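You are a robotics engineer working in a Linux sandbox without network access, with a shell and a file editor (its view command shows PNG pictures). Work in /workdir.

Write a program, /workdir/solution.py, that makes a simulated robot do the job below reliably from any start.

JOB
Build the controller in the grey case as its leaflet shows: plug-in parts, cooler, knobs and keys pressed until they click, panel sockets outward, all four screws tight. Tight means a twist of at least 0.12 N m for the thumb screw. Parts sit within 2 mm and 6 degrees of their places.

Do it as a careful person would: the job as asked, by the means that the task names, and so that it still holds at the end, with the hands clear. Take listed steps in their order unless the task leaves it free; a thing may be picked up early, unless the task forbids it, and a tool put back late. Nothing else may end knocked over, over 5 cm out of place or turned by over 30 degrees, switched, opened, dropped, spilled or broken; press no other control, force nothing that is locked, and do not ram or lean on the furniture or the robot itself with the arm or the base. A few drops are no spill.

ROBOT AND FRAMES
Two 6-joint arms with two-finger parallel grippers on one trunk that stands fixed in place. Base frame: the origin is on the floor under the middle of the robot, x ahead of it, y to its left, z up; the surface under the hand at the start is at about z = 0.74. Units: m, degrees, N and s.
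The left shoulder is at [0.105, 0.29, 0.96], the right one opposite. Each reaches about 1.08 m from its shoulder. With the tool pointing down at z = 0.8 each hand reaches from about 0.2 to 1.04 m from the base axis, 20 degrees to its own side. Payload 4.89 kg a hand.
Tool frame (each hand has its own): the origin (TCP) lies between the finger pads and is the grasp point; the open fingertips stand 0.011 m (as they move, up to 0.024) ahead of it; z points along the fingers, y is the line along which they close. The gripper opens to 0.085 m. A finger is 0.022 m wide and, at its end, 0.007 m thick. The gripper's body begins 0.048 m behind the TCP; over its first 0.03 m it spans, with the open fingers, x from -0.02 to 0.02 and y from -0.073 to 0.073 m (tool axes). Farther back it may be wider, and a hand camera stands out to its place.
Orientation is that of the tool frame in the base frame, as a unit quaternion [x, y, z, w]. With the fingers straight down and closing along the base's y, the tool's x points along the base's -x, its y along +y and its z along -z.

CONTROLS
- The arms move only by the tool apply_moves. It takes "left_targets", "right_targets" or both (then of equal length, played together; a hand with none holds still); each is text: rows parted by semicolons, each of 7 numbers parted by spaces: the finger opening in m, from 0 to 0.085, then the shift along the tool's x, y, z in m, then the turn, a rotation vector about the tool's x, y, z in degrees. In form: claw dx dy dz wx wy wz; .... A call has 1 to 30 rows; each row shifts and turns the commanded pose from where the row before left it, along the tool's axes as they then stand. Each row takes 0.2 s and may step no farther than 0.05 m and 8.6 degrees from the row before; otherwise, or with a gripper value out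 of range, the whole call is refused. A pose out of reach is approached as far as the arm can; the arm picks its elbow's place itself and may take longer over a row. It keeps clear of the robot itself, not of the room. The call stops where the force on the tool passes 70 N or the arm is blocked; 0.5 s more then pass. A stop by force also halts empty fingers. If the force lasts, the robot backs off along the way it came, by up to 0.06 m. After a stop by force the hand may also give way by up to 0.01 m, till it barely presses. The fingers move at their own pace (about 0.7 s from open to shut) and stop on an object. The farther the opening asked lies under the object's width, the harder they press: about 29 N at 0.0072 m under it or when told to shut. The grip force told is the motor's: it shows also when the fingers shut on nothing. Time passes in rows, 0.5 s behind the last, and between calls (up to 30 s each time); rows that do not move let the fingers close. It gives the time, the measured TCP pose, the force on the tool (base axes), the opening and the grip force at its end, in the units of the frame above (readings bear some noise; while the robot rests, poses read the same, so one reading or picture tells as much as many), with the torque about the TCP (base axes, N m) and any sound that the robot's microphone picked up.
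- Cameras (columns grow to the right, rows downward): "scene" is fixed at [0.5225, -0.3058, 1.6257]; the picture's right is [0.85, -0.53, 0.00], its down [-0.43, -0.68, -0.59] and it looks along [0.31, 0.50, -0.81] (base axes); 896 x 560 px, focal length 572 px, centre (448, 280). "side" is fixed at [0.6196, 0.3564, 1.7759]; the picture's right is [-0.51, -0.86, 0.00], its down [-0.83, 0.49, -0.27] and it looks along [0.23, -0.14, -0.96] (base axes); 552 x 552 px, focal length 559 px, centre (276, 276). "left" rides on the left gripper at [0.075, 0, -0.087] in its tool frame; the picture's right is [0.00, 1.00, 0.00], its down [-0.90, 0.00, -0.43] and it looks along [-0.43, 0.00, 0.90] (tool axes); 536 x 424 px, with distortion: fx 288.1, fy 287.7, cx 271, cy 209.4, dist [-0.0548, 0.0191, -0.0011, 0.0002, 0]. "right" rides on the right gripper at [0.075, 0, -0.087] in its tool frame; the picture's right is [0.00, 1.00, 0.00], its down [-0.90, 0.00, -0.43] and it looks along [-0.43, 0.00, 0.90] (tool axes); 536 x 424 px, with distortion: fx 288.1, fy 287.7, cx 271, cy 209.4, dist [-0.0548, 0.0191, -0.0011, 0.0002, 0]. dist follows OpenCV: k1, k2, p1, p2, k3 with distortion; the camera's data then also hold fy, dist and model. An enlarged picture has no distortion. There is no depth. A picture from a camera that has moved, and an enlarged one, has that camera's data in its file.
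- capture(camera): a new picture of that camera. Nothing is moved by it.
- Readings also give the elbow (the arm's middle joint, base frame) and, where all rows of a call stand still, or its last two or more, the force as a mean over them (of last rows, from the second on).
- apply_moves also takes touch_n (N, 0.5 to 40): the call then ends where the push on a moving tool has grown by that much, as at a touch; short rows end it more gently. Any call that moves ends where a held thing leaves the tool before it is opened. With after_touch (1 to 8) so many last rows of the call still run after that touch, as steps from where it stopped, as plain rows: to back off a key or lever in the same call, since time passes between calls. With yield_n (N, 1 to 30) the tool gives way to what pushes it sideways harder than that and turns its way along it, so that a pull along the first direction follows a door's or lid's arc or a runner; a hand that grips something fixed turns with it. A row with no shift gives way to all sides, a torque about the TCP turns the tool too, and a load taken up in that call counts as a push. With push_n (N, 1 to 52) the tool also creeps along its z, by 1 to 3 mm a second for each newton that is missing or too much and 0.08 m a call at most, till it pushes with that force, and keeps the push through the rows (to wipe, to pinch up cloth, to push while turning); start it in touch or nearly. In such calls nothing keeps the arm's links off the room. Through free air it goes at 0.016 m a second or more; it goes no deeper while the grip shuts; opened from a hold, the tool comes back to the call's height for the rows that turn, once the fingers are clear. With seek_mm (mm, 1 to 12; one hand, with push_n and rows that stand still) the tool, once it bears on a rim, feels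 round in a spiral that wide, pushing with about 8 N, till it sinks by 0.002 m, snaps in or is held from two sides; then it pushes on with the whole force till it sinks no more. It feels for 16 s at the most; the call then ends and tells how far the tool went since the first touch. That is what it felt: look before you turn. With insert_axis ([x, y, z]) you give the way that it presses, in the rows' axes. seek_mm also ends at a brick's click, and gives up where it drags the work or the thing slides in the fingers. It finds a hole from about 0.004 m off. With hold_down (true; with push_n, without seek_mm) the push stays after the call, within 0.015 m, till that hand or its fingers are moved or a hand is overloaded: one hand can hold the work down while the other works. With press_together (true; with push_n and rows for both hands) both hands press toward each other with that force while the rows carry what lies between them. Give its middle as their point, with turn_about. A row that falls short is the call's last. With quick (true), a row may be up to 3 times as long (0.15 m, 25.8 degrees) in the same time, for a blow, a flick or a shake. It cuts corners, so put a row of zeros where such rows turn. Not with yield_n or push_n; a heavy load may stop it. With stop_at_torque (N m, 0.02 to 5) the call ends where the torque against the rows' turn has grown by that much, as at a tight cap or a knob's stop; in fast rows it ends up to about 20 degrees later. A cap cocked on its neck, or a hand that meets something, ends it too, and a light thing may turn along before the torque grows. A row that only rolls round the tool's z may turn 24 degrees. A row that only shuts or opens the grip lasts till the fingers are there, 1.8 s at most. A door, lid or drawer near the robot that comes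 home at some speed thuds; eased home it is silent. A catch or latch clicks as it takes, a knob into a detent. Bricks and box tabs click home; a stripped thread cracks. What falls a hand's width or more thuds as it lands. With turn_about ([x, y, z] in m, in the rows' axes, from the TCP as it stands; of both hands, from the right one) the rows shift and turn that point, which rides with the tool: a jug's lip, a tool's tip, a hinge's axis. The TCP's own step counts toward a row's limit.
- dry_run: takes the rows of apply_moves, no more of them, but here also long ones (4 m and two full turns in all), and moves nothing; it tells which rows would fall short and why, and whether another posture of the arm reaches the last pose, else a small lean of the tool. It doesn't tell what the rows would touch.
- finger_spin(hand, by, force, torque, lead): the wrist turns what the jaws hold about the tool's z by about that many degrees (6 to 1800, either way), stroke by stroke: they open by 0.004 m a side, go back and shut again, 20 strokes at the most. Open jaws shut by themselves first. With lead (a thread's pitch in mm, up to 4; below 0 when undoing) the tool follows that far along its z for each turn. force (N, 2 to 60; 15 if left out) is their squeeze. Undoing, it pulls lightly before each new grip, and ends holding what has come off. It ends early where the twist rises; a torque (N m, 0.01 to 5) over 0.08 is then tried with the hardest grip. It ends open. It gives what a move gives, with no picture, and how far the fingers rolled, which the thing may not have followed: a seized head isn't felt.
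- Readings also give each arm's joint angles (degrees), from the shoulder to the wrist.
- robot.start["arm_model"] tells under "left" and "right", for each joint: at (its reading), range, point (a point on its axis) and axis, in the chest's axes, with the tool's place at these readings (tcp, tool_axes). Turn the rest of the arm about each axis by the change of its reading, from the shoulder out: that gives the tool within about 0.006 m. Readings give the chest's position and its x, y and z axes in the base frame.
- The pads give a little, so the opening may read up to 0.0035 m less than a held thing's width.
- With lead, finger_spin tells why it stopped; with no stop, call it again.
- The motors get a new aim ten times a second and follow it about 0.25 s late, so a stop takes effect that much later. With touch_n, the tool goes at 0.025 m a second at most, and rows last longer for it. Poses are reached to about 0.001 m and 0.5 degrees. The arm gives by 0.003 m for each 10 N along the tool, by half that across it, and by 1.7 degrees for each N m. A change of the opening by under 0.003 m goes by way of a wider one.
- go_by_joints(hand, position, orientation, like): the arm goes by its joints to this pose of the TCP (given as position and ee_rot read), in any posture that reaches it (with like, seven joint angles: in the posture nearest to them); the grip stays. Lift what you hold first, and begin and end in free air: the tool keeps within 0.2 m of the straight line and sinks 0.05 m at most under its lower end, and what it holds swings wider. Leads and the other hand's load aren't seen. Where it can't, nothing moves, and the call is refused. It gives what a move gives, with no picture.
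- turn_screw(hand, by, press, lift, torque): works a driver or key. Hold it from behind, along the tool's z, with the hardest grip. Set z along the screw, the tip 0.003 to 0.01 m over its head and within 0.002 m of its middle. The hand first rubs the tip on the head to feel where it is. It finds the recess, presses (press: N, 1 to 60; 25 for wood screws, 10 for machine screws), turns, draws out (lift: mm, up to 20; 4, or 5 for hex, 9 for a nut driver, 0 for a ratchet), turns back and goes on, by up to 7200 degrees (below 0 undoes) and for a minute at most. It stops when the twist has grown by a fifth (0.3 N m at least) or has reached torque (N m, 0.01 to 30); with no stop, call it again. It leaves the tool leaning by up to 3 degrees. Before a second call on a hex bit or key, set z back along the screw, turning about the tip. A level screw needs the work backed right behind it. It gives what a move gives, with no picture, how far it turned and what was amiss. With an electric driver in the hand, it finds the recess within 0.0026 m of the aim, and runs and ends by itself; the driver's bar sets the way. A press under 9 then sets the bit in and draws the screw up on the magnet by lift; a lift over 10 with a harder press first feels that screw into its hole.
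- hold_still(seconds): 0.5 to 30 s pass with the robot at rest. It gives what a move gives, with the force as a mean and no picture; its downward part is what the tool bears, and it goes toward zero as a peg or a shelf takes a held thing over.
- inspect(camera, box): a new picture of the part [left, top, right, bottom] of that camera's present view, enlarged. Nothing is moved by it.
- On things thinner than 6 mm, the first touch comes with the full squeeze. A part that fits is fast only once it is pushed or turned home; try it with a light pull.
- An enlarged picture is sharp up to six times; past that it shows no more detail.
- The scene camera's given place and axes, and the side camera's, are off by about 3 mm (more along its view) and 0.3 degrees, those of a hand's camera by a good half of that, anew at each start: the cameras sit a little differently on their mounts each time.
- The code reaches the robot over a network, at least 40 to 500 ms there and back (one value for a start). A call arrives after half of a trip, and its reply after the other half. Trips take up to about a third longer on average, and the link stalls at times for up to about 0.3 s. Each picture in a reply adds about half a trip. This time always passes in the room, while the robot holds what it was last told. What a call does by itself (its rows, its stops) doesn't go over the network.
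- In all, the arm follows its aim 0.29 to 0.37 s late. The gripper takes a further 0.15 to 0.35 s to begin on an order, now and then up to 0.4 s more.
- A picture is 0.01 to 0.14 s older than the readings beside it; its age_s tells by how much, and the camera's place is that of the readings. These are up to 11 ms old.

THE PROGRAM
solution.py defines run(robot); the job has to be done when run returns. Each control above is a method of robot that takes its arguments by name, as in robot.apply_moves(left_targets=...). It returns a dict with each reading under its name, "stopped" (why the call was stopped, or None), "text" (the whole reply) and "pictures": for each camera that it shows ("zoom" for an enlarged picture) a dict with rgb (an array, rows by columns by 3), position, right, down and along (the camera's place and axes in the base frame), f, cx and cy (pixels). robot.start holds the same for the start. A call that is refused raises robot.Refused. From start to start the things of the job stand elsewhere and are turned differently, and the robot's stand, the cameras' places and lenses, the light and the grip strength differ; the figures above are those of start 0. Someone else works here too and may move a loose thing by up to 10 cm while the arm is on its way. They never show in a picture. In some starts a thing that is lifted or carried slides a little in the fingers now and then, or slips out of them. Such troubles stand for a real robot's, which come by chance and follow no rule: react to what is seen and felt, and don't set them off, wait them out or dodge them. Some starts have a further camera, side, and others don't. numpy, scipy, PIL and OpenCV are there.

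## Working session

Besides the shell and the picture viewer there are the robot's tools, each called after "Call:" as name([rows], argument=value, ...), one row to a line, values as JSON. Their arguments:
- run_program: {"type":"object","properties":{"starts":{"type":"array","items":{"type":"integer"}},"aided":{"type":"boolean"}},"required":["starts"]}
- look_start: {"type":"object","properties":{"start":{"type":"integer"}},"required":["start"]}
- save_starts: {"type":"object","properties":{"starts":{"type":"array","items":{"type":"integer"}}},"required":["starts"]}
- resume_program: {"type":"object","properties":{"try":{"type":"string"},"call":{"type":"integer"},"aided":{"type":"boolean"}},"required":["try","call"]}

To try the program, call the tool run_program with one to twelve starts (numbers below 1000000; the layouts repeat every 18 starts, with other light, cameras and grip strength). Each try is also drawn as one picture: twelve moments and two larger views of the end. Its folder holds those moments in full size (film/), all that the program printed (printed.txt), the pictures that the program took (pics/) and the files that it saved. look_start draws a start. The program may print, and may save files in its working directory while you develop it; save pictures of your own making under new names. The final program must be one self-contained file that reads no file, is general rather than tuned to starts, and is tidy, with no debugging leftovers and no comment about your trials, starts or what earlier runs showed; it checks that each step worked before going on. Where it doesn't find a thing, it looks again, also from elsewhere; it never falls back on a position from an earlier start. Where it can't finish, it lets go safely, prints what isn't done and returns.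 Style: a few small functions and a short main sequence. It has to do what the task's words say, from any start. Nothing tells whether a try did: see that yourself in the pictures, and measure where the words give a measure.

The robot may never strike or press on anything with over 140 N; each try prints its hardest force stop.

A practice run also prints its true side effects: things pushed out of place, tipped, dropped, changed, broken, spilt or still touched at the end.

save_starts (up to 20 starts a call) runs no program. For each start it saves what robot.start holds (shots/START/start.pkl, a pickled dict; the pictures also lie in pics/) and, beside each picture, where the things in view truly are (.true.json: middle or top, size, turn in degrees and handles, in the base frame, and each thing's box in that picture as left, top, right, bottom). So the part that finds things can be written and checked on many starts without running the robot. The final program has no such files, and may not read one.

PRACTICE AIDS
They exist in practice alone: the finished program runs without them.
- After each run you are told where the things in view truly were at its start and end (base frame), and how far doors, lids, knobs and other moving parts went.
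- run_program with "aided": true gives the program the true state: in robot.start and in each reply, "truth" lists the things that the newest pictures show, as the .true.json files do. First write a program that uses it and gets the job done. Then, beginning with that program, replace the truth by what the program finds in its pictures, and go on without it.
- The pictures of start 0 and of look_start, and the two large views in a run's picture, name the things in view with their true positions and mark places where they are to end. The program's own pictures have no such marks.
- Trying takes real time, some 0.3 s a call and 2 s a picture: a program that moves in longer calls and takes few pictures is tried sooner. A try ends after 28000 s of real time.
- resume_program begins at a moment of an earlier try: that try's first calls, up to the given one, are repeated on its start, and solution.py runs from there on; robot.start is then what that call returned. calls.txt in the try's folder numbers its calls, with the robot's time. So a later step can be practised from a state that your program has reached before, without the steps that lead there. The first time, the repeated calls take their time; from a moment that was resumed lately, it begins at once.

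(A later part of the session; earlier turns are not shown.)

Call:
run_program(starts=[19,21,23,25,26,27,28,29,30,31,33,35])

```text
start 19: the program ran to its end; ended at 280 s after 184 calls; force stops 0; side effects: none; picture: runs/019_start19/film.png
truly, at the start (base frame, m): controller case middle [0.808, 0.203, 0.764], turned -74.0 degrees; main board middle [0.701, 0.454, 0.78], turned -101.0 degrees; case fan middle [0.973, 0.428, 0.763], turned -70.0 degrees; input panel middle [0.889, -0.043, 0.764], turned -91.0 degrees; output panel middle [0.933, -0.043, 0.764], turned -91.0 degrees; controller cover middle [0.687, -0.07, 0.764], turned -79.0 degrees; plug-in relay middle [0.889, 0.5, 0.761], turned 20.0 degrees; power brick middle [0.906, 0.455, 0.759], turned -70.0 degrees; radio card middle [0.94, 0.518, 0.761], turned -70.0 degrees; input card middle [0.956, 0.473, 0.761], turned 110.0 degrees; backup battery middle [0.922, 0.41, 0.762], turned -70.0 degrees; processor cooler middle [0.838, 0.47, 0.764], turned -70.0 degrees; key cap middle [0.856, 0.422, 0.759], turned -70.0 degrees; key cap middle [0.869, 0.386, 0.759], turned -70.0 degrees; thumb screw middle [0.841, 0.045, 0.754], turned -91.0 degrees; thumb screw middle [0.841, 0.011, 0.754], turned -91.0 degrees
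truly, at the end (base frame, m): controller case middle [0.692, 0.202, 0.764], turned -89.0 degrees; main board middle [0.691, 0.202, 0.777], turned -89.0 degrees; case fan middle [0.951, 0.426, 0.763], turned -70.0 degrees; input panel middle [0.889, -0.043, 0.764], turned -91.0 degrees; output panel middle [0.933, -0.043, 0.764], turned -91.0 degrees; controller cover middle [0.687, -0.07, 0.764], turned -79.0 degrees; plug-in relay middle [0.686, 0.258, 0.768], turned -90.0 degrees; power brick middle [0.722, 0.258, 0.766], turned -89.0 degrees; radio card middle [0.901, 0.55, 0.749], turned 105.0 degrees; input card middle [0.723, 0.186, 0.768], turned 91.0 degrees; backup battery middle [0.725, 0.148, 0.77], turned -89.0 degrees; processor cooler middle [0.817, 0.469, 0.764], turned -70.0 degrees; key cap middle [0.835, 0.42, 0.759], turned -70.0 degrees; key cap middle [0.848, 0.384, 0.759], turned -70.0 degrees; thumb screw middle [0.841, 0.045, 0.754], turned -91.0 degrees; thumb screw middle [0.841, 0.011, 0.754], turned -91.0 degrees
TROUBLE the arm was stopped on its way

start 21: the program ran to its end; ended at 333 s after 219 calls; force stops 0; side effects: none; picture: runs/019_start21/film.png
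truly, at the start (base frame, m): controller case middle [0.824, 0.205, 0.764], turned -89.0 degrees; main board middle [0.683, 0.474, 0.78], turned -86.0 degrees; case fan middle [0.956, 0.444, 0.763], turned -67.0 degrees; input panel middle [0.93, -0.032, 0.764], turned -99.0 degrees; output panel middle [0.973, -0.039, 0.764], turned -99.0 degrees; controller cover middle [0.722, -0.057, 0.764], turned -78.0 degrees; plug-in relay middle [0.869, 0.511, 0.761], turned 23.0 degrees; power brick middle [0.887, 0.467, 0.759], turned -67.0 degrees; radio card middle [0.918, 0.532, 0.761], turned -67.0 degrees; input card middle [0.937, 0.488, 0.761], turned 113.0 degrees; backup battery middle [0.906, 0.423, 0.762], turned -67.0 degrees; processor cooler middle [0.819, 0.479, 0.764], turned -67.0 degrees; key cap middle [0.84, 0.431, 0.759], turned -67.0 degrees; key cap middle [0.854, 0.396, 0.759], turned -67.0 degrees; thumb screw middle [0.895, 0.061, 0.754], turned -99.0 degrees; thumb screw middle [0.89, 0.028, 0.754], turned -99.0 degrees
truly, at the end (base frame, m): controller case middle [0.693, 0.222, 0.764], turned -90.0 degrees; main board middle [0.692, 0.222, 0.777], turned -90.0 degrees; case fan middle [0.693, 0.131, 0.766], turned -90.0 degrees; input panel middle [0.93, -0.032, 0.764], turned -99.0 degrees; output panel middle [0.973, -0.039, 0.764], turned -99.0 degrees; controller cover middle [0.722, -0.057, 0.764], turned -78.0 degrees; plug-in relay middle [0.689, 0.277, 0.768], turned -90.0 degrees; power brick middle [0.725, 0.278, 0.767], turned -90.0 degrees; radio card middle [0.724, 0.238, 0.769], turned -90.0 degrees; input card middle [0.724, 0.206, 0.768], turned 90.0 degrees; backup battery middle [0.724, 0.167, 0.769], turned -90.0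 degrees; processor cooler middle [0.761, 0.418, 0.751], turned 66.0 degrees; key cap middle [0.833, 0.429, 0.759], turned -67.0 degrees; key cap middle [0.848, 0.394, 0.759], turned -67.0 degrees; thumb screw middle [0.895, 0.061, 0.754], turned -99.0 degrees; thumb screw middle [0.89, 0.028, 0.754], turned -99.0 degrees
TROUBLE the arm was stopped on its way

start 23: the program ran to its end; ended at 561 s after 337 calls; force stops 0; side effects: none; picture: runs/019_start23/film.png
truly, at the start (base frame, m): controller case middle [0.892, 0.187, 0.764], turned -105.0 degrees; main board middle [0.707, 0.425, 0.78], turned -81.0 degrees; case fan middle [0.941, 0.401, 0.763], turned -96.0 degrees; input panel middle [0.883, -0.095, 0.764], turned -87.0 degrees; output panel middle [0.927, -0.093, 0.764], turned -87.0 degrees; controller cover middle [0.688, -0.105, 0.764], turned -96.0 degrees; plug-in relay middle [0.897, 0.502, 0.761], turned -6.0 degrees; power brick middle [0.892, 0.454, 0.759], turned -96.0 degrees; radio card middle [0.951, 0.496, 0.761], turned -96.0 degrees; input card middle [0.946, 0.448, 0.761], turned 84.0 degrees; backup battery middle [0.888, 0.406, 0.762], turned -96.0 degrees; processor cooler middle [0.839, 0.498, 0.764], turned -96.0 degrees; key cap middle [0.833, 0.446, 0.759], turned -96.0 degrees; key cap middle [0.829, 0.408, 0.759], turned -96.0 degrees; thumb screw middle [0.829, -0.011, 0.754], turned -87.0 degrees; thumb screw middle [0.831, -0.045, 0.754], turned -87.0 degrees
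truly, at the end (base frame, m): controller case middle [0.686, 0.171, 0.764], turned -92.0 degrees; main board middle [0.686, 0.171, 0.777], turned -92.0 degrees; case fan middle [0.682, 0.081, 0.766], turned -92.0 degrees; input panel middle [0.855, 0.146, 0.757], turned -88.0 degrees; output panel middle [0.758, 0.169, 0.767], turned -92.0 degrees; controller cover middle [0.688, -0.105, 0.764], turned -96.0 degrees; plug-in relay middle [0.684, 0.228, 0.768], turned -92.0 degrees; power brick middle [0.72, 0.226, 0.767], turned -92.0 degrees; radio card middle [0.718, 0.186, 0.768], turned -92.0 degrees; input card middle [0.717, 0.154, 0.768], turned 88.0 degrees; backup battery middle [0.716, 0.116, 0.77], turned -91.0 degrees; processor cooler middle [0.679, 0.12, 0.766], turned -92.0 degrees; key cap middle [0.83, 0.446, 0.759], turned -95.0 degrees; key cap middle [0.826, 0.408, 0.759], turned -95.0 degrees; thumb screw middle [0.817, 0.235, 0.754], turned -89.0 degrees; thumb screw middle [0.818, 0.201, 0.754], turned -89.0 degrees
TROUBLE the arm was stopped on its way

start 25: the program ran to its end; ended at 569 s after 343 calls; force stops 0; side effects: wj screw0 is still touched; picture: runs/019_start25/film.png
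truly, at the start (base frame, m): controller case middle [0.875, 0.18, 0.764], turned -104.0 degrees; main board middle [0.67, 0.494, 0.78], turned -94.0 degrees; case fan middle [0.933, 0.402, 0.763], turned -97.0 degrees; input panel middle [0.945, -0.097, 0.764], turned -98.0 degrees; output panel middle [0.988, -0.103, 0.764], turned -98.0 degrees; controller cover middle [0.706, -0.083, 0.764], turned -72.0 degrees; plug-in relay middle [0.892, 0.504, 0.761], turned -7.0 degrees; power brick middle [0.886, 0.457, 0.759], turned -97.0 degrees; radio card middle [0.945, 0.498, 0.761], turned -97.0 degrees; input card middle [0.939, 0.45, 0.761], turned 83.0 degrees; backup battery middle [0.88, 0.409, 0.762], turned -97.0 degrees; processor cooler middle [0.833, 0.501, 0.764], turned -97.0 degrees; key cap middle [0.826, 0.45, 0.759], turned -97.0 degrees; key cap middle [0.822, 0.412, 0.759], turned -97.0 degrees; thumb screw middle [0.908, -0.004, 0.754], turned -98.0 degrees; thumb screw middle [0.903, -0.038, 0.754], turned -98.0 degrees
truly, at the end (base frame, m): controller case middle [0.692, 0.218, 0.764], turned -91.0 degrees; main board middle [0.692, 0.219, 0.777], turned -91.0 degrees; case fan middle [0.69, 0.129, 0.779], turned -91.0 degrees; input panel middle [0.619, 0.22, 0.767], turned -91.0 degrees; output panel middle [0.764, 0.217, 0.767], turned -91.0 degrees; controller cover middle [0.693, 0.22, 0.804], turned -91.0 degrees; plug-in relay middle [0.689, 0.275, 0.769], turned -91.0 degrees; power brick middle [0.725, 0.274, 0.766], turned -91.0 degrees; radio card middle [0.724, 0.234, 0.768], turned -91.0 degrees; input card middle [0.723, 0.202, 0.768], turned 89.0 degrees; backup battery middle [0.723, 0.164, 0.77], turned -91.0 degrees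; processor cooler middle [0.686, 0.167, 0.766], turned -91.0 degrees; key cap middle [0.826, 0.449, 0.759], turned -98.0 degrees; key cap middle [0.821, 0.411, 0.759], turned -98.0 degrees; thumb screw middle [0.736, -0.061, 1.043], turned -90.0 degrees; thumb screw middle [0.82, 0.202, 0.754], turned -90.0 degrees
TROUBLE the case is not to be seen

start 26: the program ran to its end; ended at 1336 s after 444 calls; force stops 0; side effects: wj knob1 is still touched; picture: runs/019_start26/film.png
truly, at the start (base frame, m): controller case middle [0.839, 0.214, 0.764], turned -82.0 degrees; main board middle [0.664, 0.397, 0.78], turned -92.0 degrees; case fan middle [0.939, 0.389, 0.763], turned -115.0 degrees; input panel middle [0.903, -0.093, 0.764], turned -92.0 degrees; output panel middle [0.946, -0.095, 0.764], turned -92.0 degrees; controller cover middle [0.71, -0.108, 0.764], turned -96.0 degrees; plug-in relay middle [0.93, 0.498, 0.761], turned -25.0 degrees; power brick middle [0.91, 0.455, 0.759], turned -115.0 degrees; radio card middle [0.979, 0.476, 0.761], turned -115.0 degrees; input card middle [0.959, 0.432, 0.761], turned 65.0 degrees; backup battery middle [0.89, 0.411, 0.762], turned -115.0 degrees; processor cooler middle [0.873, 0.513, 0.764], turned -115.0 degrees; key cap middle [0.852, 0.466, 0.759], turned -115.0 degrees; key cap middle [0.836, 0.432, 0.759], turned -115.0 degrees; thumb screw middle [0.857, -0.004, 0.754], turned -92.0 degrees; thumb screw middle [0.856, -0.038, 0.754], turned -92.0 degrees
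truly, at the end (base frame, m): controller case middle [0.692, 0.154, 0.764], turned -90.0 degrees; main board middle [0.693, 0.154, 0.777], turned -90.0 degrees; case fan middle [0.692, 0.063, 0.766], turned -90.0 degrees; input panel middle [0.62, 0.154, 0.767], turned -90.0 degrees; output panel middle [0.765, 0.153, 0.767], turned -90.0 degrees; controller cover middle [0.693, 0.154, 0.798], turned -90.0 degrees; plug-in relay middle [0.689, 0.209, 0.769], turned -90.0 degrees; power brick middle [0.725, 0.209, 0.766], turned -90.0 degrees; radio card middle [0.724, 0.169, 0.768], turned -90.0 degrees; input card middle [0.724, 0.137, 0.768], turned 90.0 degrees; backup battery middle [0.724, 0.099, 0.769], turned -90.0 degrees; processor cooler middle [0.687, 0.102, 0.766], turned -90.0 degrees; key cap middle [0.82, 0.464, 0.759], turned -114.0 degrees; key cap middle [0.805, 0.429, 0.759], turned -114.0 degrees; thumb screw middle [0.753, 0.246, 0.793], turned -125.0 degrees; thumb screw middle [0.632, 0.062, 0.793], turned -109.0 degrees
TROUBLE the fingers met something over the left knob

start 27: the program ran to its end; ended at 442 s after 312 calls; force stops 0; side effects: none; picture: runs/019_start27/film.png
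truly, at the start (base frame, m): controller case middle [0.875, 0.166, 0.764], turned -84.0 degrees; main board middle [0.668, 0.39, 0.78], turned -79.0 degrees; case fan middle [0.936, 0.326, 0.763], turned -112.0 degrees; input panel middle [0.917, -0.088, 0.764], turned -89.0 degrees; output panel middle [0.961, -0.087, 0.764], turned -89.0 degrees; controller cover middle [0.696, -0.116, 0.764], turned -105.0 degrees; plug-in relay middle [0.922, 0.435, 0.761], turned -22.0 degrees; power brick middle [0.904, 0.391, 0.759], turned -112.0 degrees; radio card middle [0.972, 0.415, 0.761], turned -112.0 degrees; input card middle [0.954, 0.371, 0.761], turned 68.0 degrees; backup battery middle [0.886, 0.346, 0.762], turned -112.0 degrees; processor cooler middle [0.864, 0.448, 0.764], turned -112.0 degrees; key cap middle [0.845, 0.4, 0.759], turned -112.0 degrees; key cap middle [0.83, 0.365, 0.759], turned -112.0 degrees; thumb screw middle [0.867, -0.001, 0.754], turned -89.0 degrees; thumb screw middle [0.867, -0.035, 0.754], turned -89.0 degrees
truly, at the end (base frame, m): controller case middle [0.691, 0.151, 0.764], turned -90.0 degrees; main board middle [0.691, 0.151, 0.777], turned -90.0 degrees; case fan middle [0.692, 0.06, 0.766], turned -90.0 degrees; input panel middle [0.869, 0.149, 0.764], turned -90.0 degrees; output panel middle [0.763, 0.151, 0.767], turned -90.0 degrees; controller cover middle [0.696, -0.116, 0.764], turned -105.0 degrees; plug-in relay middle [0.687, 0.207, 0.768], turned -90.0 degrees; power brick middle [0.723, 0.208, 0.767], turned -90.0 degrees; radio card middle [0.722, 0.167, 0.768], turned -90.0 degrees; input card middle [0.723, 0.135, 0.768], turned 90.0 degrees; backup battery middle [0.724, 0.098, 0.771], turned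 -90.0 degrees; processor cooler middle [0.687, 0.099, 0.766], turned -90.0 degrees; key cap middle [0.823, 0.403, 0.759], turned -112.0 degrees; key cap middle [0.809, 0.368, 0.759], turned -111.0 degrees; thumb screw middle [0.82, 0.236, 0.754], turned -90.0 degrees; thumb screw middle [0.82, 0.202, 0.754], turned -90.0 degrees
TROUBLE the arm was stopped on its way

start 28: the program ran to its end; ended at 1367 s after 473 calls; force stops 0; side effects: wj knob1 is still touched; picture: runs/019_start28/film.png
truly, at the start (base frame, m): controller case middle [0.884, 0.19, 0.764], turned -78.0 degrees; main board middle [0.687, 0.387, 0.78], turned -110.0 degrees; case fan middle [0.943, 0.391, 0.763], turned -87.0 degrees; input panel middle [0.905, -0.089, 0.764], turned -107.0 degrees; output panel middle [0.946, -0.101, 0.764], turned -107.0 degrees; controller cover middle [0.696, -0.05, 0.764], turned -82.0 degrees; plug-in relay middle [0.884, 0.484, 0.761], turned 3.0 degrees; power brick middle [0.887, 0.436, 0.759], turned -87.0 degrees; radio card middle [0.938, 0.487, 0.761], turned -87.0 degrees; input card middle [0.941, 0.439, 0.761], turned 93.0 degrees; backup battery middle [0.89, 0.388, 0.762], turned -87.0 degrees; processor cooler middle [0.827, 0.47, 0.764], turned -87.0 degrees; key cap middle [0.83, 0.418, 0.759], turned -87.0 degrees; key cap middle [0.832, 0.38, 0.759], turned -87.0 degrees; thumb screw middle [0.883, 0.009, 0.754], turned -107.0 degrees; thumb screw middle [0.873, -0.024, 0.754], turned -107.0 degrees
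truly, at the end (base frame, m): controller case middle [0.693, 0.173, 0.764], turned -89.0 degrees; main board middle [0.692, 0.173, 0.777], turned -89.0 degrees; case fan middle [0.694, 0.082, 0.766], turned -89.0 degrees; input panel middle [0.62, 0.172, 0.767], turned -89.0 degrees; output panel middle [0.765, 0.173, 0.767], turned -89.0 degrees; controller cover middle [0.692, 0.173, 0.798], turned -89.0 degrees; plug-in relay middle [0.688, 0.228, 0.768], turned -89.0 degrees; power brick middle [0.724, 0.229, 0.766], turned -89.0 degrees; radio card middle [0.723, 0.189, 0.768], turned -89.0 degrees; input card middle [0.724, 0.157, 0.768], turned 91.0 degrees; backup battery middle [0.725, 0.119, 0.769], turned -89.0 degrees; processor cooler middle [0.896, 0.459, 0.764], turned -102.0 degrees; key cap middle [0.83, 0.416, 0.759], turned -88.0 degrees; key cap middle [0.831, 0.379, 0.759], turned -88.0 degrees; thumb screw middle [0.751, 0.266, 0.793], turned -100.0 degrees; thumb screw middle [0.634, 0.08, 0.793], turned -108.0 degrees
TROUBLE the fingers met something over the left knob

start 29: the program ran to its end; ended at 125 s after 66 calls; force stops 0; side effects: wj ctrl power is still touched; picture: runs/019_start29/film.png
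truly, at the start (base frame, m): controller case middle [0.879, 0.149, 0.764], turned -90.0 degrees; main board middle [0.668, 0.423, 0.78], turned -82.0 degrees; case fan middle [0.959, 0.383, 0.763], turned -66.0 degrees; input panel middle [0.902, -0.076, 0.764], turned -91.0 degrees; output panel middle [0.945, -0.076, 0.764], turned -91.0 degrees; controller cover middle [0.678, -0.042, 0.764], turned -79.0 degrees; plug-in relay middle [0.871, 0.449, 0.761], turned 24.0 degrees; power brick middle [0.89, 0.405, 0.759], turned -66.0 degrees; radio card middle [0.92, 0.471, 0.761], turned -66.0 degrees; input card middle [0.939, 0.427, 0.761], turned 114.0 degrees; backup battery middle [0.909, 0.361, 0.762], turned -66.0 degrees; processor cooler middle [0.821, 0.416, 0.764], turned -66.0 degrees; key cap middle [0.842, 0.369, 0.759], turned -66.0 degrees; key cap middle [0.858, 0.334, 0.759], turned -66.0 degrees; thumb screw middle [0.854, 0.012, 0.754], turned -91.0 degrees; thumb screw middle [0.853, -0.022, 0.754], turned -91.0 degrees
truly, at the end (base frame, m): controller case middle [0.701, 0.203, 0.764], turned -91.0 degrees; main board middle [0.7, 0.203, 0.777], turned -91.0 degrees; case fan middle [0.959, 0.383, 0.763], turned -66.0 degrees; input panel middle [0.902, -0.076, 0.764], turned -91.0 degrees; output panel middle [0.945, -0.076, 0.764], turned -91.0 degrees; controller cover middle [0.678, -0.042, 0.764], turned -79.0 degrees; plug-in relay middle [0.871, 0.449, 0.761], turned 24.0 degrees; power brick middle [0.89, 0.405, 0.759], turned -66.0 degrees; radio card middle [0.92, 0.471, 0.761], turned -66.0 degrees; input card middle [0.939, 0.427, 0.761], turned 114.0 degrees; backup battery middle [0.909, 0.361, 0.762], turned -66.0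 degrees; processor cooler middle [0.821, 0.416, 0.764], turned -66.0 degrees; key cap middle [0.842, 0.369, 0.759], turned -66.0 degrees; key cap middle [0.858, 0.334, 0.759], turned -66.0 degrees; thumb screw middle [0.854, 0.012, 0.754], turned -91.0 degrees; thumb screw middle [0.853, -0.022, 0.754], turned -91.0 degrees
TROUBLE the fingers met something over the battery

start 30: the program ran to its end; ended at 108 s after 60 calls; force stops 0; side effects: wj ctrl power is still touched; picture: runs/019_start30/film.png
truly, at the start (base frame, m): controller case middle [0.864, 0.181, 0.764], turned -83.0 degrees; main board middle [0.674, 0.379, 0.78], turned -84.0 degrees; case fan middle [0.92, 0.341, 0.763], turned -106.0 degrees; input panel middle [0.923, -0.101, 0.764], turned -87.0 degrees; output panel middle [0.967, -0.099, 0.764], turned -87.0 degrees; controller cover middle [0.686, -0.071, 0.764], turned -111.0 degrees; plug-in relay middle [0.895, 0.448, 0.761], turned -16.0 degrees; power brick middle [0.881, 0.402, 0.759], turned -106.0 degrees; radio card middle [0.947, 0.433, 0.761], turned -106.0 degrees; input card middle [0.933, 0.387, 0.761], turned 74.0 degrees; backup battery middle [0.868, 0.356, 0.762], turned -106.0 degrees; processor cooler middle [0.837, 0.455, 0.764], turned -106.0 degrees; key cap middle [0.822, 0.405, 0.759], turned -106.0 degrees; key cap middle [0.811, 0.369, 0.759], turned -106.0 degrees; thumb screw middle [0.87, -0.016, 0.754], turned -87.0 degrees; thumb screw middle [0.871, -0.05, 0.754], turned -87.0 degrees
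truly, at the end (base frame, m): controller case middle [0.693, 0.172, 0.764], turned -89.0 degrees; main board middle [0.693, 0.173, 0.777], turned -89.0 degrees; case fan middle [0.92, 0.341, 0.763], turned -106.0 degrees; input panel middle [0.923, -0.101, 0.764], turned -87.0 degrees; output panel middle [0.967, -0.099, 0.764], turned -87.0 degrees; controller cover middle [0.686, -0.071, 0.764], turned -111.0 degrees; plug-in relay middle [0.895, 0.448, 0.761], turned -16.0 degrees; power brick middle [0.882, 0.402, 0.759], turned -107.0 degrees; radio card middle [0.947, 0.433, 0.761], turned -106.0 degrees; input card middle [0.933, 0.387, 0.761], turned 74.0 degrees; backup battery middle [0.868, 0.356, 0.762], turned -106.0 degrees; processor cooler middle [0.837, 0.455, 0.764], turned -106.0 degrees; key cap middle [0.822, 0.405, 0.759], turned -106.0 degrees; key cap middle [0.811, 0.369, 0.759], turned -106.0 degrees; thumb screw middle [0.87, -0.016, 0.754], turned -87.0 degrees; thumb screw middle [0.871, -0.05, 0.754], turned -87.0 degrees
TROUBLE the fingers met something over the battery

start 31: the program ran to its end; ended at 1429 s after 429 calls; force stops 0; side effects: none; picture: runs/019_start31/film.png
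truly, at the start (base frame, m): controller case middle [0.858, 0.18, 0.764], turned -72.0 degrees; main board middle [0.646, 0.463, 0.78], turned -94.0 degrees; case fan middle [0.965, 0.402, 0.763], turned -75.0 degrees; input panel middle [0.903, -0.085, 0.764], turned -94.0 degrees; output panel middle [0.947, -0.089, 0.764], turned -94.0 degrees; controller cover middle [0.704, -0.104, 0.764], turned -78.0 degrees; plug-in relay middle [0.888, 0.481, 0.761], turned 15.0 degrees; power brick middle [0.901, 0.435, 0.759], turned -75.0 degrees; radio card middle [0.941, 0.495, 0.761], turned -75.0 degrees; input card middle [0.953, 0.449, 0.761], turned 105.0 degrees; backup battery middle [0.913, 0.388, 0.762], turned -75.0 degrees; processor cooler middle [0.835, 0.457, 0.764], turned -75.0 degrees; key cap middle [0.848, 0.406, 0.759], turned -75.0 degrees; key cap middle [0.858, 0.37, 0.759], turned -75.0 degrees; thumb screw middle [0.861, 0.005, 0.754], turned -94.0 degrees; thumb screw middle [0.858, -0.029, 0.754], turned -94.0 degrees
truly, at the end (base frame, m): controller case middle [0.689, 0.198, 0.764], turned -91.0 degrees; main board middle [0.689, 0.197, 0.777], turned -91.0 degrees; case fan middle [0.688, 0.107, 0.766], turned -91.0 degrees; input panel middle [0.617, 0.199, 0.767], turned -91.0 degrees; output panel middle [0.762, 0.197, 0.767], turned -91.0 degrees; controller cover middle [0.689, 0.198, 0.798], turned -91.0 degrees; plug-in relay middle [0.686, 0.254, 0.768], turned -91.0 degrees; power brick middle [0.722, 0.253, 0.766], turned -91.0 degrees; radio card middle [0.72, 0.213, 0.768], turned -91.0 degrees; input card middle [0.72, 0.181, 0.769], turned 89.0 degrees; backup battery middle [0.721, 0.143, 0.77], turned -91.0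 degrees; processor cooler middle [0.684, 0.146, 0.766], turned -91.0 degrees; key cap middle [0.83, 0.406, 0.759], turned -75.0 degrees; key cap middle [0.84, 0.369, 0.759], turned -75.0 degrees; thumb screw middle [0.751, 0.289, 0.793], turned -122.0 degrees; thumb screw middle [0.628, 0.107, 0.793], turned -111.0 degrees
TROUBLE the fingers met something over the left knob

start 33: the program ran to its end; ended at 439 s after 288 calls; force stops 0; side effects: none; picture: runs/019_start33/film.png
truly, at the start (base frame, m): controller case middle [0.817, 0.199, 0.764], turned -96.0 degrees; main board middle [0.644, 0.376, 0.78], turned -88.0 degrees; case fan middle [0.969, 0.428, 0.763], turned -66.0 degrees; input panel middle [0.917, -0.081, 0.764], turned -75.0 degrees; output panel middle [0.959, -0.069, 0.764], turned -75.0 degrees; controller cover middle [0.699, -0.046, 0.764], turned -97.0 degrees; plug-in relay middle [0.88, 0.493, 0.761], turned 24.0 degrees; power brick middle [0.9, 0.449, 0.759], turned -66.0 degrees; radio card middle [0.93, 0.515, 0.761], turned -66.0 degrees; input card middle [0.949, 0.471, 0.761], turned 114.0 degrees; backup battery middle [0.92, 0.405, 0.762], turned -66.0 degrees; processor cooler middle [0.832, 0.46, 0.764], turned -66.0 degrees; key cap middle [0.853, 0.412, 0.759], turned -66.0 degrees; key cap middle [0.869, 0.378, 0.759], turned -66.0 degrees; thumb screw middle [0.847, -0.009, 0.754], turned -75.0 degrees; thumb screw middle [0.856, -0.042, 0.754], turned -75.0 degrees
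truly, at the end (base frame, m): controller case middle [0.683, 0.183, 0.764], turned -90.0 degrees; main board middle [0.683, 0.183, 0.777], turned -90.0 degrees; case fan middle [0.684, 0.092, 0.766], turned -89.0 degrees; input panel middle [0.855, 0.151, 0.757], turned -91.0 degrees; output panel middle [0.755, 0.183, 0.767], turned -89.0 degrees; controller cover middle [0.699, -0.046, 0.764], turned -97.0 degrees; plug-in relay middle [0.679, 0.238, 0.769], turned -89.0 degrees; power brick middle [0.715, 0.239, 0.767], turned -89.0 degrees; radio card middle [0.714, 0.199, 0.768], turned -89.0 degrees; input card middle [0.715, 0.167, 0.768], turned 91.0 degrees; backup battery middle [0.716, 0.129, 0.77], turned -89.0 degrees; processor cooler middle [0.679, 0.131, 0.766], turned -89.0 degrees; key cap middle [0.833, 0.411, 0.759], turned -65.0 degrees; key cap middle [0.85, 0.377, 0.759], turned -64.0 degrees; thumb screw middle [0.826, 0.24, 0.754], turned -91.0 degrees; thumb screw middle [0.825, 0.206, 0.754], turned -91.0 degrees
TROUBLE the arm was stopped on its way

start 35: the program ran to its end; ended at 1405 s after 516 calls; force stops 0; side effects: none; picture: runs/019_start35/film.png
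truly, at the start (base frame, m): controller case middle [0.851, 0.182, 0.764], turned -112.0 degrees; main board middle [0.711, 0.428, 0.78], turned -78.0 degrees; case fan middle [0.97, 0.371, 0.763], turned -95.0 degrees; input panel middle [0.909, -0.095, 0.764], turned -89.0 degrees; output panel middle [0.953, -0.094, 0.764], turned -89.0 degrees; controller cover middle [0.7, -0.086, 0.764], turned -91.0 degrees; plug-in relay middle [0.924, 0.471, 0.761], turned -5.0 degrees; power brick middle [0.92, 0.423, 0.759], turned -95.0 degrees; radio card middle [0.978, 0.467, 0.761], turned -95.0 degrees; input card middle [0.974, 0.419, 0.761], turned 85.0 degrees; backup battery middle [0.916, 0.375, 0.762], turned -95.0 degrees; processor cooler middle [0.866, 0.466, 0.764], turned -95.0 degrees; key cap middle [0.861, 0.414, 0.759], turned -95.0 degrees; key cap middle [0.858, 0.376, 0.759], turned -95.0 degrees; thumb screw middle [0.859, -0.008, 0.754], turned -89.0 degrees; thumb screw middle [0.859, -0.042, 0.754], turned -89.0 degrees
truly, at the end (base frame, m): controller case middle [0.693, 0.179, 0.764], turned -90.0 degrees; main board middle [0.693, 0.178, 0.777], turned -90.0 degrees; case fan middle [0.694, 0.088, 0.766], turned -90.0 degrees; input panel middle [0.621, 0.178, 0.767], turned -90.0 degrees; output panel middle [0.765, 0.179, 0.767], turned -90.0 degrees; controller cover middle [0.693, 0.179, 0.798], turned -90.0 degrees; plug-in relay middle [0.688, 0.234, 0.768], turned -90.0 degrees; power brick middle [0.724, 0.234, 0.766], turned -90.0 degrees; radio card middle [0.724, 0.194, 0.769], turned -90.0 degrees; input card middle [0.724, 0.162, 0.768], turned 90.0 degrees; backup battery middle [0.725, 0.125, 0.77], turned -90.0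 degrees; processor cooler middle [0.688, 0.126, 0.766], turned -90.0 degrees; key cap middle [0.657, 0.195, 0.8], turned -90.0 degrees; key cap middle [0.657, 0.161, 0.8], turned -90.0 degrees; thumb screw middle [0.753, 0.271, 0.793], turned -119.0 degrees; thumb screw middle [0.633, 0.086, 0.793], turned -109.0 degrees
```

```bash
cd /workdir; for s in 19 21 23 27 33; do echo "#### $s"; W=330 w/lg 019_start$s | grep -v '\] e \[' | grep -v "'push_n': 1}" | tail -22 | sed 's/stopped in row 6 (left hand): //; s/the left tool went since the first touch/went/'; done
```

```text
#### 19
[168 260s] light [-0.57 0.04 -1. -0.23 -0.12 -0.53] 1
[169 262s] . 1 [722.4 186.4 790. ] f [-0.6 0.2 0.2] g 15.8/0
[170 263s] . 3 [724. 187. 839.7] f [0.1 -0.2 -0.2] g 15.8/0
[171 263s] fit look [0.58 0.56 0. 0. 0. -0.14] 0.77 
[171 263s] == fetch blue card
[172 267s] . 13 [918.6 515.6 836.1] f [-0.1 -0.4 0.4] g 17.0/0
[173 267s] fit look [0.02 -0.4 0. 0. 0. 0.07] 0.91 
[174 267s] fit look [0.13 0.75 0. 0. 0. 0.13] 0.92 
[175 269s] . 1 [918.4 516. 803.3] f [0.6 -0.3 -0.2] g 17.0/0
[176 270s] . 1 [918.3 515.8 803.2] f [0.1 0.9 -0.8] g 17.0/0
[177 271s] . 1 [918.5 516. 801.1] f [-0.4 -0.5 0.7] g 17.0/0
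[178 272s] . 1 [918.5 515.9 803.2] f [-0.6 -0.2 -0.9] g 17.0/0
[179 273s] . 1 [917.5 515.8 803.1] f [0.7 0. -0.2] g 17.0/0
[180 274s] . 1 {'touch_n': 5} [917.4 515.7 783.1] f [0.8 -0.2 -0.3] g 17.0/0
[181 276s] . 1 [917.3 516.2 783. ] f [-0.9 0.6 -0.1] g 8.1/28
[181 276s] grasp [0.28 -0.26 0.55 -0.13 0.09 -0.05]
[182 276s] fit in_hand [-0.65 -0.11 -0. -0. -0. 0. ] 0.74 
[183 278s] . 4 [918. 515.8 798.2] f [0.6 0.3 0. ] g 8.1/28
[183 278s] == place blue card
[184 280s] . 13 [843.3 405.4 874.4] f [1.1 1.7 -2.4] g 0.1/23 stopped in row 8 (left hand): the held thing left the tool; the commanded pose is now the measured one
[184 280s] TROUBLE the arm was stopped on its way
[184 280s] real 426
#### 21
[204 312s] . 10 {'push_n': 12, 'seek_mm': 3} [692.6 138.7 795.2] f [-1. -1.6 0.6] g 39.7/26 went: [0.0013, 0.0026, 0.0001] stopped in row 10 (left hand): it sank and bears again, or is held from two sides; the commanded pose is now the measured one
[204 312s] seek [2.28 1.07 -5.8 0.16 -1.04 0.03] 0
[205 314s] . 1 [692.6 138.7 795.2] f [-0.1 0.4 -0.1] g 48.1/0
[206 316s] . 3 [692.7 137.7 844. ] f [-0.2 0. -0.4] g 48.1/0
[207 316s] fit look [-0.15 0.54 0. 0. 0. 0.32] 0.75 
[207 316s] == fetch cooler
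[208 320s] . 18 [810.9 476.9 843.6] f [0.4 0. -0.3] g 30.7/0
[209 320s] fit look [-1.09 0.81 0. 0. 0. -0.04] 1.00 
[210 320s] fit look [0.52 0.34 0. 0. 0. -0.47] 0.96 
[211 322s] . 1 [811.9 477.6 809.1] f [0.1 -0.4 0. ] g 30.7/0
[212 323s] . 1 [811.9 477.3 809.1] f [0.1 -0.2 -0.8] g 30.7/0
[213 324s] . 1 [812.4 476.7 807. ] f [-0.3 0.8 0.5] g 30.7/0
[214 325s] . 1 [812.6 475.7 808.4] f [-0.5 0.3 -0.1] g 30.7/0
[215 327s] . 1 {'touch_n': 5} [812.5 475.7 787.1] f [0.4 1. 0.8] g 30.7/0
[216 328s] . 1 [812.4 475.7 787.2] f [-0.9 0.3 0.4] g 22.0/26
[216 328s] grasp [0.45 0.28 -0.04 -0.14 0.09 0.13]
[217 328s] fit in_hand [-0.49 -0.31 -0. 0. 0. 0. ] 0.53 
[218 330s] . 4 [812.3 475.6 803. ] f [0.3 0. -0.3] g 22.0/26
[218 330s] == place cooler
[219 333s] . 13 [724.5 263.4 873. ] f [1.1 1.8 -1.7] g 0.0/21 heard: thud stopped in row 10 (left hand): the held thing left the tool; the commanded pose is now the measured one
[219 333s] TROUBLE the arm was stopped on its way
[219 333s] real 507
#### 23
[321 539s] light [-0.64 -0.49 -0.7 0. -0.08 -0.03] 0
[322 541s] . 1 [755.9 169.8 796.1] f [1.2 0.3 -0.1] g 10.8/0
[323 542s] . 3 [755.1 168.9 848.9] f [0.4 1. 0.8] g 10.8/0
[324 542s] fit look [1.20e+11 2.84e+00 0.00e+00 0.00e+00 0.00e+00 -2.04e-17] 0.00 
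[324 542s] == fetch blue panel
[325 545s] . 6 [868.3 149.7 852.9] f [-0.2 0. 0.3] g 10.8/0
[326 545s] fit look [-0.1 -0.21 0. 0. 0. 0.08] 1.00 
[327 545s] fit look [0.02 0.34 0. 0. 0. -0. ] 1.00 
[328 548s] . 1 [867. 148.6 818.5] f [0.2 -0.4 0.2] g 10.8/0
[329 549s] . 1 [868.3 149.1 817.1] f [-0.6 0.2 -0.1] g 10.8/0
[330 550s] . 1 [868.4 149.2 816.1] f [0.5 0.5 0.4] g 10.8/0
[331 551s] . 1 [868. 148.1 817.1] f [-0.1 0.3 -0.4] g 10.8/0
[332 552s] . 1 [869.2 148.7 815.1] f [0.5 0.1 -0.7] g 10.8/0
[333 554s] . 1 {'touch_n': 5} [871.1 147.5 797.6] f [-0.8 -1.2 -0.3] g 10.8/0
[334 556s] . 1 [871. 147.5 797.3] f [0.8 1.1 1.1] g 2.4/35
[334 556s] grasp [-1.22 1.35 -1.54 0.08 0.08 0.21]
[335 556s] fit in_hand [-0. -0.56 0. 0. -0. 0. ] 0.96 
[336 558s] . 4 [871.9 149.2 811.8] f [0.5 -0.3 -0.8] g 2.4/34
[336 558s] == place blue panel
[337 560s] . 11 [752.2 160.4 874.2] f [0.2 0.2 -2.1] g 0.0/33 stopped in row 7 (left hand): the held thing left the tool; the commanded pose is now the measured one
[337 560s] TROUBLE the arm was stopped on its way
[337 560s] real 847
#### 27
[297 428s] . 10 {'push_n': 12, 'seek_mm': 3} [759.7 153. 799.5] f [1.1 -0.5 1.5] g 2.0/22 went: [-0.0024, -0.0015, 0.0] stopped in row 10 (left hand): it sank and bears again, or is held from two sides; the commanded pose is now the measured one
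[297 428s] seek [-2.47 -2.32 -3.8 -0.73 -0. -0.07] 0
[298 429s] . 1 [759.7 153. 799.5] f [0.6 -0.5 -0.8] g 10.6/0
[299 430s] . 3 [759.5 151.8 849.6] f [0.2 0.8 0.6] g 10.6/0
[300 430s] fit look [1.63e+11 2.93e+00 0.00e+00 0.00e+00 0.00e+00 3.89e+00] 0.00 
[300 430s] == fetch blue panel
[301 432s] . 6 [870.6 148.6 849.1] f [0.6 -0.2 0.4] g 10.6/0
[302 432s] fit look [-0.01 0.37 0. 0. 0. -0.04] 1.00 
[303 432s] fit look [0.11 0.25 0. 0. 0. -0.01] 0.90 
[304 434s] . 1 [870.2 147.6 816.1] f [-0.2 -0.7 -0.9] g 10.6/0
[305 435s] . 1 [870.1 147.7 815.7] f [-0.5 -1.1 0.2] g 10.6/0
[306 436s] . 1 [870.1 147.7 815.7] f [0.5 -0.3 -0.9] g 10.6/0
[307 437s] . 1 [871.1 148.2 816.7] f [0.3 0.5 0.5] g 10.6/0
[308 438s] . 1 {'touch_n': 5} [872. 150. 795.1] f [-0.6 -0.3 0.6] g 10.6/0
[309 440s] . 1 [871.9 150. 795.1] f [-0.8 0.3 0. ] g 2.4/22
[309 440s] grasp [0.91 0.35 0.41 0.08 0.08 0.1 ]
[310 440s] fit in_hand [-1.29 0.29 -0. -0. 0. 0. ] 1.00 
[311 442s] . 4 [872.1 150.4 811.3] f [-0.5 -0.3 0.2] g 0.0/22
[311 442s] == place blue panel
[312 442s] . 11 [872. 150.8 810.9] f [0. 1. -0.1] g 0.0/22 stopped in row 2 (left hand): the held thing left the tool; the commanded pose is now the measured one
[312 442s] TROUBLE the arm was stopped on its way
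[312 442s] real 709
#### 33
[273 416s] . 10 {'push_n': 10} [754.5 182.1 802.7] f [-3.8 -0.2 8.5] g 2.5/38
[274 418s] light [-0.24 -0.11 -6.1 -0. 0.24 0.13] 0
[275 424s] . 10 {'push_n': 12, 'seek_mm': 3} [752.1 181.3 802.6] f [-1.1 -0.6 0.3] g 2.5/38 went: [-0.0024, -0.0007, 0.0] stopped in row 10 (left hand): it sank and bears again, or is held from two sides; the commanded pose is now the measured one
[275 424s] seek [-1.01 -2.72 -5.9 -1.46 0.08 -0.11] 0
[276 426s] . 1 [752.1 181.3 802.6] f [0.1 0.1 -0.6] g 10.9/0
[277 427s] . 3 [752.5 181.7 852.6] f [0. -0.1 0.5] g 10.9/0
[278 427s] fit look [-0. 2.32 0. 0. 0. 0.12] 0.54 
[278 427s] == fetch blue panel
[279 430s] . 7 [874.2 150.6 848.3] f [-0.5 0.2 0.2] g 10.9/0
[280 430s] fit look [-0.09 0.19 0. 0. 0. 0.04] 1.00 
[281 430s] fit look [-0.06 -0.08 0. 0. 0. -0.06] 1.00 
[282 431s] . 1 [874.1 151.6 816. ] f [-0.4 -0.6 0. ] g 10.9/0
[283 432s] . 1 [875.2 150.9 816.3] f [0.6 -1. -0.1] g 10.9/0
[284 434s] . 1 {'touch_n': 5} [875.7 151.1 794.5] f [1. 0.2 0.6] g 10.9/0
[285 435s] . 1 [876.1 151.4 794.3] f [1.7 -0.6 0.2] g 2.4/38
[285 435s] grasp [0.82 0.13 0.69 -0.33 -0.16 0.01]
[286 435s] fit in_hand [0.54 -0.33 0. 0. -0. -0. ] 0.96 
[287 437s] . 4 [876. 150.7 809.2] f [0. 0. -1.1] g 2.4/38
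[287 437s] == place blue panel
[288 439s] . 11 [748.7 168.7 870.1] f [1.7 -0.3 -2.5] g 0.2/35 stopped in row 8 (left hand): the held thing left the tool; the commanded pose is now the measured one
[288 439s] TROUBLE the arm was stopped on its way
[288 439s] real 714
```

```bash
cd /workdir; mkdir -p w/keep/019; for d in runs/019_*; do s=${d##*start}; mkdir -p w/keep/019/$s; cp -r $d/pics $d/log.txt $d/calls.txt $d/*.pkl w/keep/019/$s/; done; du -sh w/keep; df -h . | tail -1
F() { W=300 w/lg 019_start$1 | grep -v '\] e \[' | grep -v "'push_n': 1}" | sed 's/stopped in row [0-9]* (left hand): //; s/the left tool went since the first touch/went/; s/it sank and bears again, or is held from two sides; the commanded pose is.*/SANK/'; }
echo "### 28"; F 28 | awk '/== fetch cooler/,/== bring_panel/'; for s in 29 30 26 31; do echo "### $s"; F $s | tail -7; done; echo '### 25'; F 25 | awk '/== place fan/,/== fetch cooler/'; echo '### 35'; F 35 | awk '/== place screw 1/,/== fetch screw 2/' | tail -12; F 35 | tail -24
```

```text
397M	w/keep
/dev/vda        252G  2.9G   79G   4% /
### 28
[216 329s] == fetch cooler
[217 333s] . 15 [826.2 469.5 844.5] f [0. 1. 0.2] g 30.9/0
[218 333s] fit look [-0.64 0.54 0. 0. 0. 0.06] 1.00 
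[219 333s] fit look [0.02 -0.13 0. 0. 0. -0. ] 0.00 
[220 335s] . 1 [825. 469.5 812.8] f [0.9 -0.5 -0.5] g 30.9/0
[221 336s] . 1 [825. 468.6 811.4] f [-1. -0.4 0.1] g 30.9/0
[222 337s] . 1 [825.8 468.4 809.5] f [0.2 0.6 0.2] g 30.9/0
[223 338s] . 1 [825.6 467.2 809.4] f [-0.3 -0.4 -0.8] g 30.9/0
[224 339s] . 1 [826.7 466.9 807.4] f [0.4 -0.5 -0.5] g 30.9/0
[225 340s] . 1 {'touch_n': 5} [826.8 467.3 787.3] f [0.7 -0.3 -0.8] g 30.9/0
[226 342s] . 1 [826.8 467.3 787.2] f [0.2 -0.2 -0.2] g 0.0/28
[226 342s] grasp [0.27 0.24 0.31 -0.23 -0.12 -0.07]
[227 342s] fit in_hand [0. -0. 0. 0. 0. 0.] 0.00 
[228 344s] . 4 [826.4 467. 801.6] f [0.1 0.5 0.4] g 0.0/27
[228 344s] == place cooler
[229 347s] . 14 [688.5 117.4 848.7] f [-0.6 0.5 -0.5] g 0.0/27
[230 347s] fit look [-0.51 0.57 0. 0. 0. 0.1 ] 0.78 
[231 347s] fit in_hand [0.36 0.71 0. 0. 0. -0. ] 0.11 
[232 349s] . 4 [689.8 117.1 800.2] f [0.4 0.9 -0.6] g 0.0/27
[233 350s] . 1 [690.7 117.7 799.1] f [0. 0.6 0.5] g 0.0/27
[234 351s] . 1 [689.9 118.1 797.4] f [0.3 -1.1 0.6] g 0.0/27
[235 352s] . 1 [690.1 119.3 799.2] f [-0.8 -1.1 0.7] g 0.0/28
[236 353s] . 1 [690.4 120.3 798.6] f [0.4 -0.1 -0.3] g 0.0/28
[236 353s] over [-0.36 -0.05 -10.5 0.11 0.12 -0.17]
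[237 356s] . 10 {'push_n': 10} [690.7 120. 778.6] f [-2.6 1.7 9.6] g 0.0/24
[238 359s] light [-0.62 -0.35 9.3 0.11 0.12 -0.17] 0
[239 362s] . 10 {'push_n': 15} [690.7 120. 778.5] f [-3.9 2.6 15.2] g 0.0/24
[240 364s] hard 15 [-0.62 -0.35 9.3 0.11 0.12 -0.17] 0
[241 367s] . 10 {'push_n': 20} [690.8 119.9 778.5] f [-4.6 2.3 19.4] g 0.0/24
[242 369s] hard 20 [-0.32 -0.25 9.3 0.11 0.12 -0.17] 0
[243 371s] . 1 [690.1 120.3 779.3] f [0.4 0.8 1.4] g 31.5/0
[244 372s] . 2 [689.8 120.3 810.8] f [-0.7 -0.1 -0.9] g 29.9/0
[245 374s] . 1 [689.8 120.4 810.7] f [-0.4 0.5 -0.5] g 0.0/28
[246 376s] . 10 {'push_n': 35} [689.6 120.3 782.2] f [-12. 2.4 33.8] g 0.0/24
[247 379s] top [0.43 -0.04 17.77 0. -0.11 0.29] 0
[248 380s] . 3 [688.9 119.8 832.8] f [-0.6 0.3 -1. ] g 0.0/27
[249 380s] fit look [-1.59 -2.18 0. 0. 0. -1.97] 0.08 
[249 380s] == bring_panel_pad
### 29
[62 119s] fit look [0.06 0.05 0. 0. 0. -0.08] 0.79 
[63 121s] . 1 [909.6 360.3 808.2] f [1.1 0.4 -0.1] g 38.3/0
[64 122s] . 1 [909.6 360.4 808.1] f [-0.7 0.2 -0.1] g 38.3/0
[65 123s] . 1 [909. 361.4 806.1] f [0.8 0.1 -0.9] g 38.3/0
[66 125s] . 1 {'touch_n': 5} [907.3 361.5 788.3] f [0.7 0.4 0. ] g 38.3/0 TOUCH
[66 125s] TROUBLE the fingers met something over the battery
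[66 125s] real 165
### 30
[56 103s] fit look [2.1 -0.31 0. 0. 0. -0.32] 0.98 
[57 103s] fit look [0.08 -0.12 0. 0. 0. -0.11] 0.86 
[58 104s] . 1 [868.2 358.1 808.1] f [-0.1 -0.4 0.3] g 38.2/0
[59 106s] . 1 [868.4 358.3 807.2] f [-0.2 0.1 0.6] g 38.2/0
[60 107s] . 1 {'touch_n': 5} [868.9 358.6 788.5] f [-0.6 -1. 0. ] g 38.2/0 TOUCH
[60 107s] TROUBLE the fingers met something over the battery
[60 107s] real 149
### 26
[440 1331s] fit look [0.08 -0.16 0. 0. 0. 0.07] 1.00 
[441 1331s] fit look [1.78 0.24 0. 0. 0. -0. ] 1.00 
[442 1333s] . 1 [821. 94.9 806.2] f [-0.2 -0.3 0.5] g 29.7/0
[443 1334s] . 1 [820.9 95.1 805.8] f [0.5 -0.3 -0.1] g 29.7/0
[444 1336s] . 1 {'touch_n': 5} [821.1 95.2 787.4] f [0.2 0. 0.4] g 29.7/0 TOUCH
[444 1336s] TROUBLE the fingers met something over the left knob
[444 1336s] real 1993
### 31
[425 1422s] fit look [-0.04 -0.1 0. 0. 0. -0.01] 1.00 
[426 1422s] fit look [0.39 0.54 0. 0. 0. -0. ] 1.00 
[427 1425s] . 1 [818.9 97.3 807.3] f [-0.1 -0.2 0.2] g 29.6/0
[428 1427s] . 1 [818.8 97.1 806.3] f [0.1 -0.2 -0.9] g 29.6/0
[429 1429s] . 1 {'touch_n': 5} [818.4 96.4 786.9] f [0.1 0.2 0.1] g 29.6/0 TOUCH
[429 1429s] TROUBLE the fingers met something over the left knob
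[429 1429s] real 2175
### 25
[195 314s] == place fan
[196 317s] . 14 [689.9 130.9 851.9] f [-0.4 1. -0.2] g 39.9/43
[197 317s] fit look [-0.28 -0.61 0. 0. 0. 0.53] 0.97 
[198 317s] fit in_hand [1.2 0.2 0. -0. -0. -0. ] 0.65 
[199 319s] . 1 [690.3 133.3 851.9] f [0.7 0. -0.7] g 39.9/42
[200 320s] . 3 [690.1 134.3 810.5] f [-0.5 0.8 4.1] g 39.9/42
[201 321s] . 1 [690.3 132. 810.5] f [-1.2 3.6 4.4] g 39.9/42
[201 321s] over [0.38 0.04 -21.8 0. 0.16 -0.07]
[202 324s] . 10 {'push_n': 10} [690.3 132.1 810.5] f [-3.8 4.1 9.3] g 39.9/43
[203 327s] light [0.28 0.14 -21.8 0. 0.16 -0.15] 0
[204 335s] . 10 {'push_n': 12, 'seek_mm': 3} [690.2 136.1 804.1] f [0.4 0. 0.5] g 39.9/42 went: [-0.0002, 0.004, -0.0067] SANK
[204 335s] seek [4.48 -0.1 -15.4 -0.17 -0.65 0.66] 0
[205 337s] . 1 [690.2 136.1 804.1] f [-0.6 -1. 1. ] g 47.4/0
[206 338s] . 3 [690.1 135.2 854.5] f [0.3 0.4 0.2] g 47.4/0
[207 338s] fit look [1.83 -1.36 0. 0. 0. -1.32] 0.25 
[207 338s] == fetch cooler
### 35
[330 514s] . 10 {'push_n': 10} [753.5 269.3 822.8] f [-1.2 1.8 10.8] g 16.0/42
[331 517s] light [-0.17 0.38 -4.4 -0.11 0. -0.23] 0
[332 581s] . finger 1 {'hand': 'left', 'by': 1800, 'torque': 0.18, 'lead': 0.7} [753.7 269.2 822.1] f [-0.1 -0.7 0.3] g 23.1/0 fingers rolled: 1050.0 strokes: 7
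[332 581s] spin [-0.27 0.28 -3.7 -0.29 0.81 149.99]
[333 643s] . finger 1 {'hand': 'left', 'by': 1800, 'torque': 0.18, 'lead': 0.7} [753.3 269.9 821.6] f [0.7 -0.4 -0.5] g 23.3/0 fingers rolled: 900.0 strokes: 6
[333 643s] spin [0.13 0.98 -3.2 -1.53 0.19 149.74]
[334 678s] . finger 1 {'hand': 'left', 'by': 1800, 'torque': 0.18, 'lead': 0.7} [752.5 269.7 821.2] f [0. 0.3 0.4] g 24.4/0 fingers rolled: 227.0 strokes: 4 stopped: the twist at the wrist rose to the torque asked for
[334 678s] spin [0.92 0.77 -2.79 -0.59 -0.91 -35.51]
[335 679s] . 1 [752.5 269.7 821.2] f [-0.6 0. 0.4] g 24.4/0
[336 680s] . 3 [753. 270.7 871.4] f [0.4 0. 0.4] g 24.4/0
[337 680s] fit look [-0.97 -0.95 0. 0. 0. 0. ] 1.00 
[337 680s] == fetch screw 2
[495 1361s] . 1 [656.4 194.4 829.7] f [0.1 0.5 0. ] g 14.9/42
[495 1361s] over [-0.02 -0.34 -9.8 0.11 0.24 0.25]
[496 1364s] . 10 {'push_n': 10} [656. 194.9 820. ] f [-0.7 3.4 9.6] g 14.9/42 heard: snap
[497 1366s] light [0.36 0.16 -0.1 -0.23 0.01 0.25] 1
[498 1368s] . 1 [655.7 193.9 820.1] f [0.7 -0.5 -0.1] g 22.8/0
[499 1370s] . 3 [656.1 193.7 869.6] f [0.5 0.5 0.6] g 22.8/0
[500 1370s] fit look [0.25 -0.26 0. 0. 0. -0.01] 0.80 
[501 1372s] . 5 [782.7 167.3 880.8] f [-1. -0.4 0.3] g 22.8/0
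[502 1372s] fit look [0.06 -0.26 0. 0. 0. -0.08] 0.94 
[502 1372s] == slide panel pad
[503 1377s] . 19 [852.1 270.5 867.6] f [-0.4 -0.7 0.2] g 0.1/34 R [857.2 27.6 866.7] [0.8 0.4 -0.2]
[504 1379s] . 7 [851.6 269.3 768.2] f [-0.1 -0.1 -0.6] g 0.1/34 R [858.4 26.5 766.2] [0.3 -0.3 -0.6]
[505 1380s] . 1 [852.3 266.9 768.6] f [-2.9 16.1 0.9] g 0.1/34 R [858.7 29.1 766.7] [-0.5 -15. 1.3]
[506 1387s] . 30 [857.3 71.7 768.8] f [0.9 17.5 1.8] g 0.1/34 R [856.6 -166.1 767.2] [-0.4 -16. -2.9]
[507 1390s] . 9 [897.5 24. 768.9] f [-2.4 15.2 4.5] g 0.1/34 R [896.4 -213.8 767.6] [0.1 -14.5 -2.1]
[508 1391s] . 1 [896.2 26.4 769.1] f [-0.9 -0.1 0.1] g 0.1/34 R [896.6 -217.3 768.9] [-0.1 1. -0.4]
[509 1393s] . 4 [896.8 27.7 888. ] f [0.6 -0.3 -0.2] g 0.1/34 R [897.4 -216. 888.3] [0.6 -0.1 0.6]
[510 1397s] . 15 [896.7 27.5 888.1] f [-0.4 0.4 0. ] g 0.1/34 R [401.4 -498.9 1048.7] [-0.3 0. 0.9]
[511 1399s] . 10 [703.4 -59.3 1128.2] f [-0.9 0. -0.1] g 0.1/34
[513 1402s] . 8 [701.2 180.5 1128.1] f [0. -0.7 -0.2] g 0.1/34
[515 1405s] . 8 [699.6 451.3 1127. ] f [-0.6 0.5 0. ] g 0.1/34
[516 1405s] fit find [-0.11 2.88 0. 0. 0. -0.49] 0.86 
[516 1405s] pad [0.53 -1.46 0. 0. 0. -0.81]
[516 1405s] real 2271
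```

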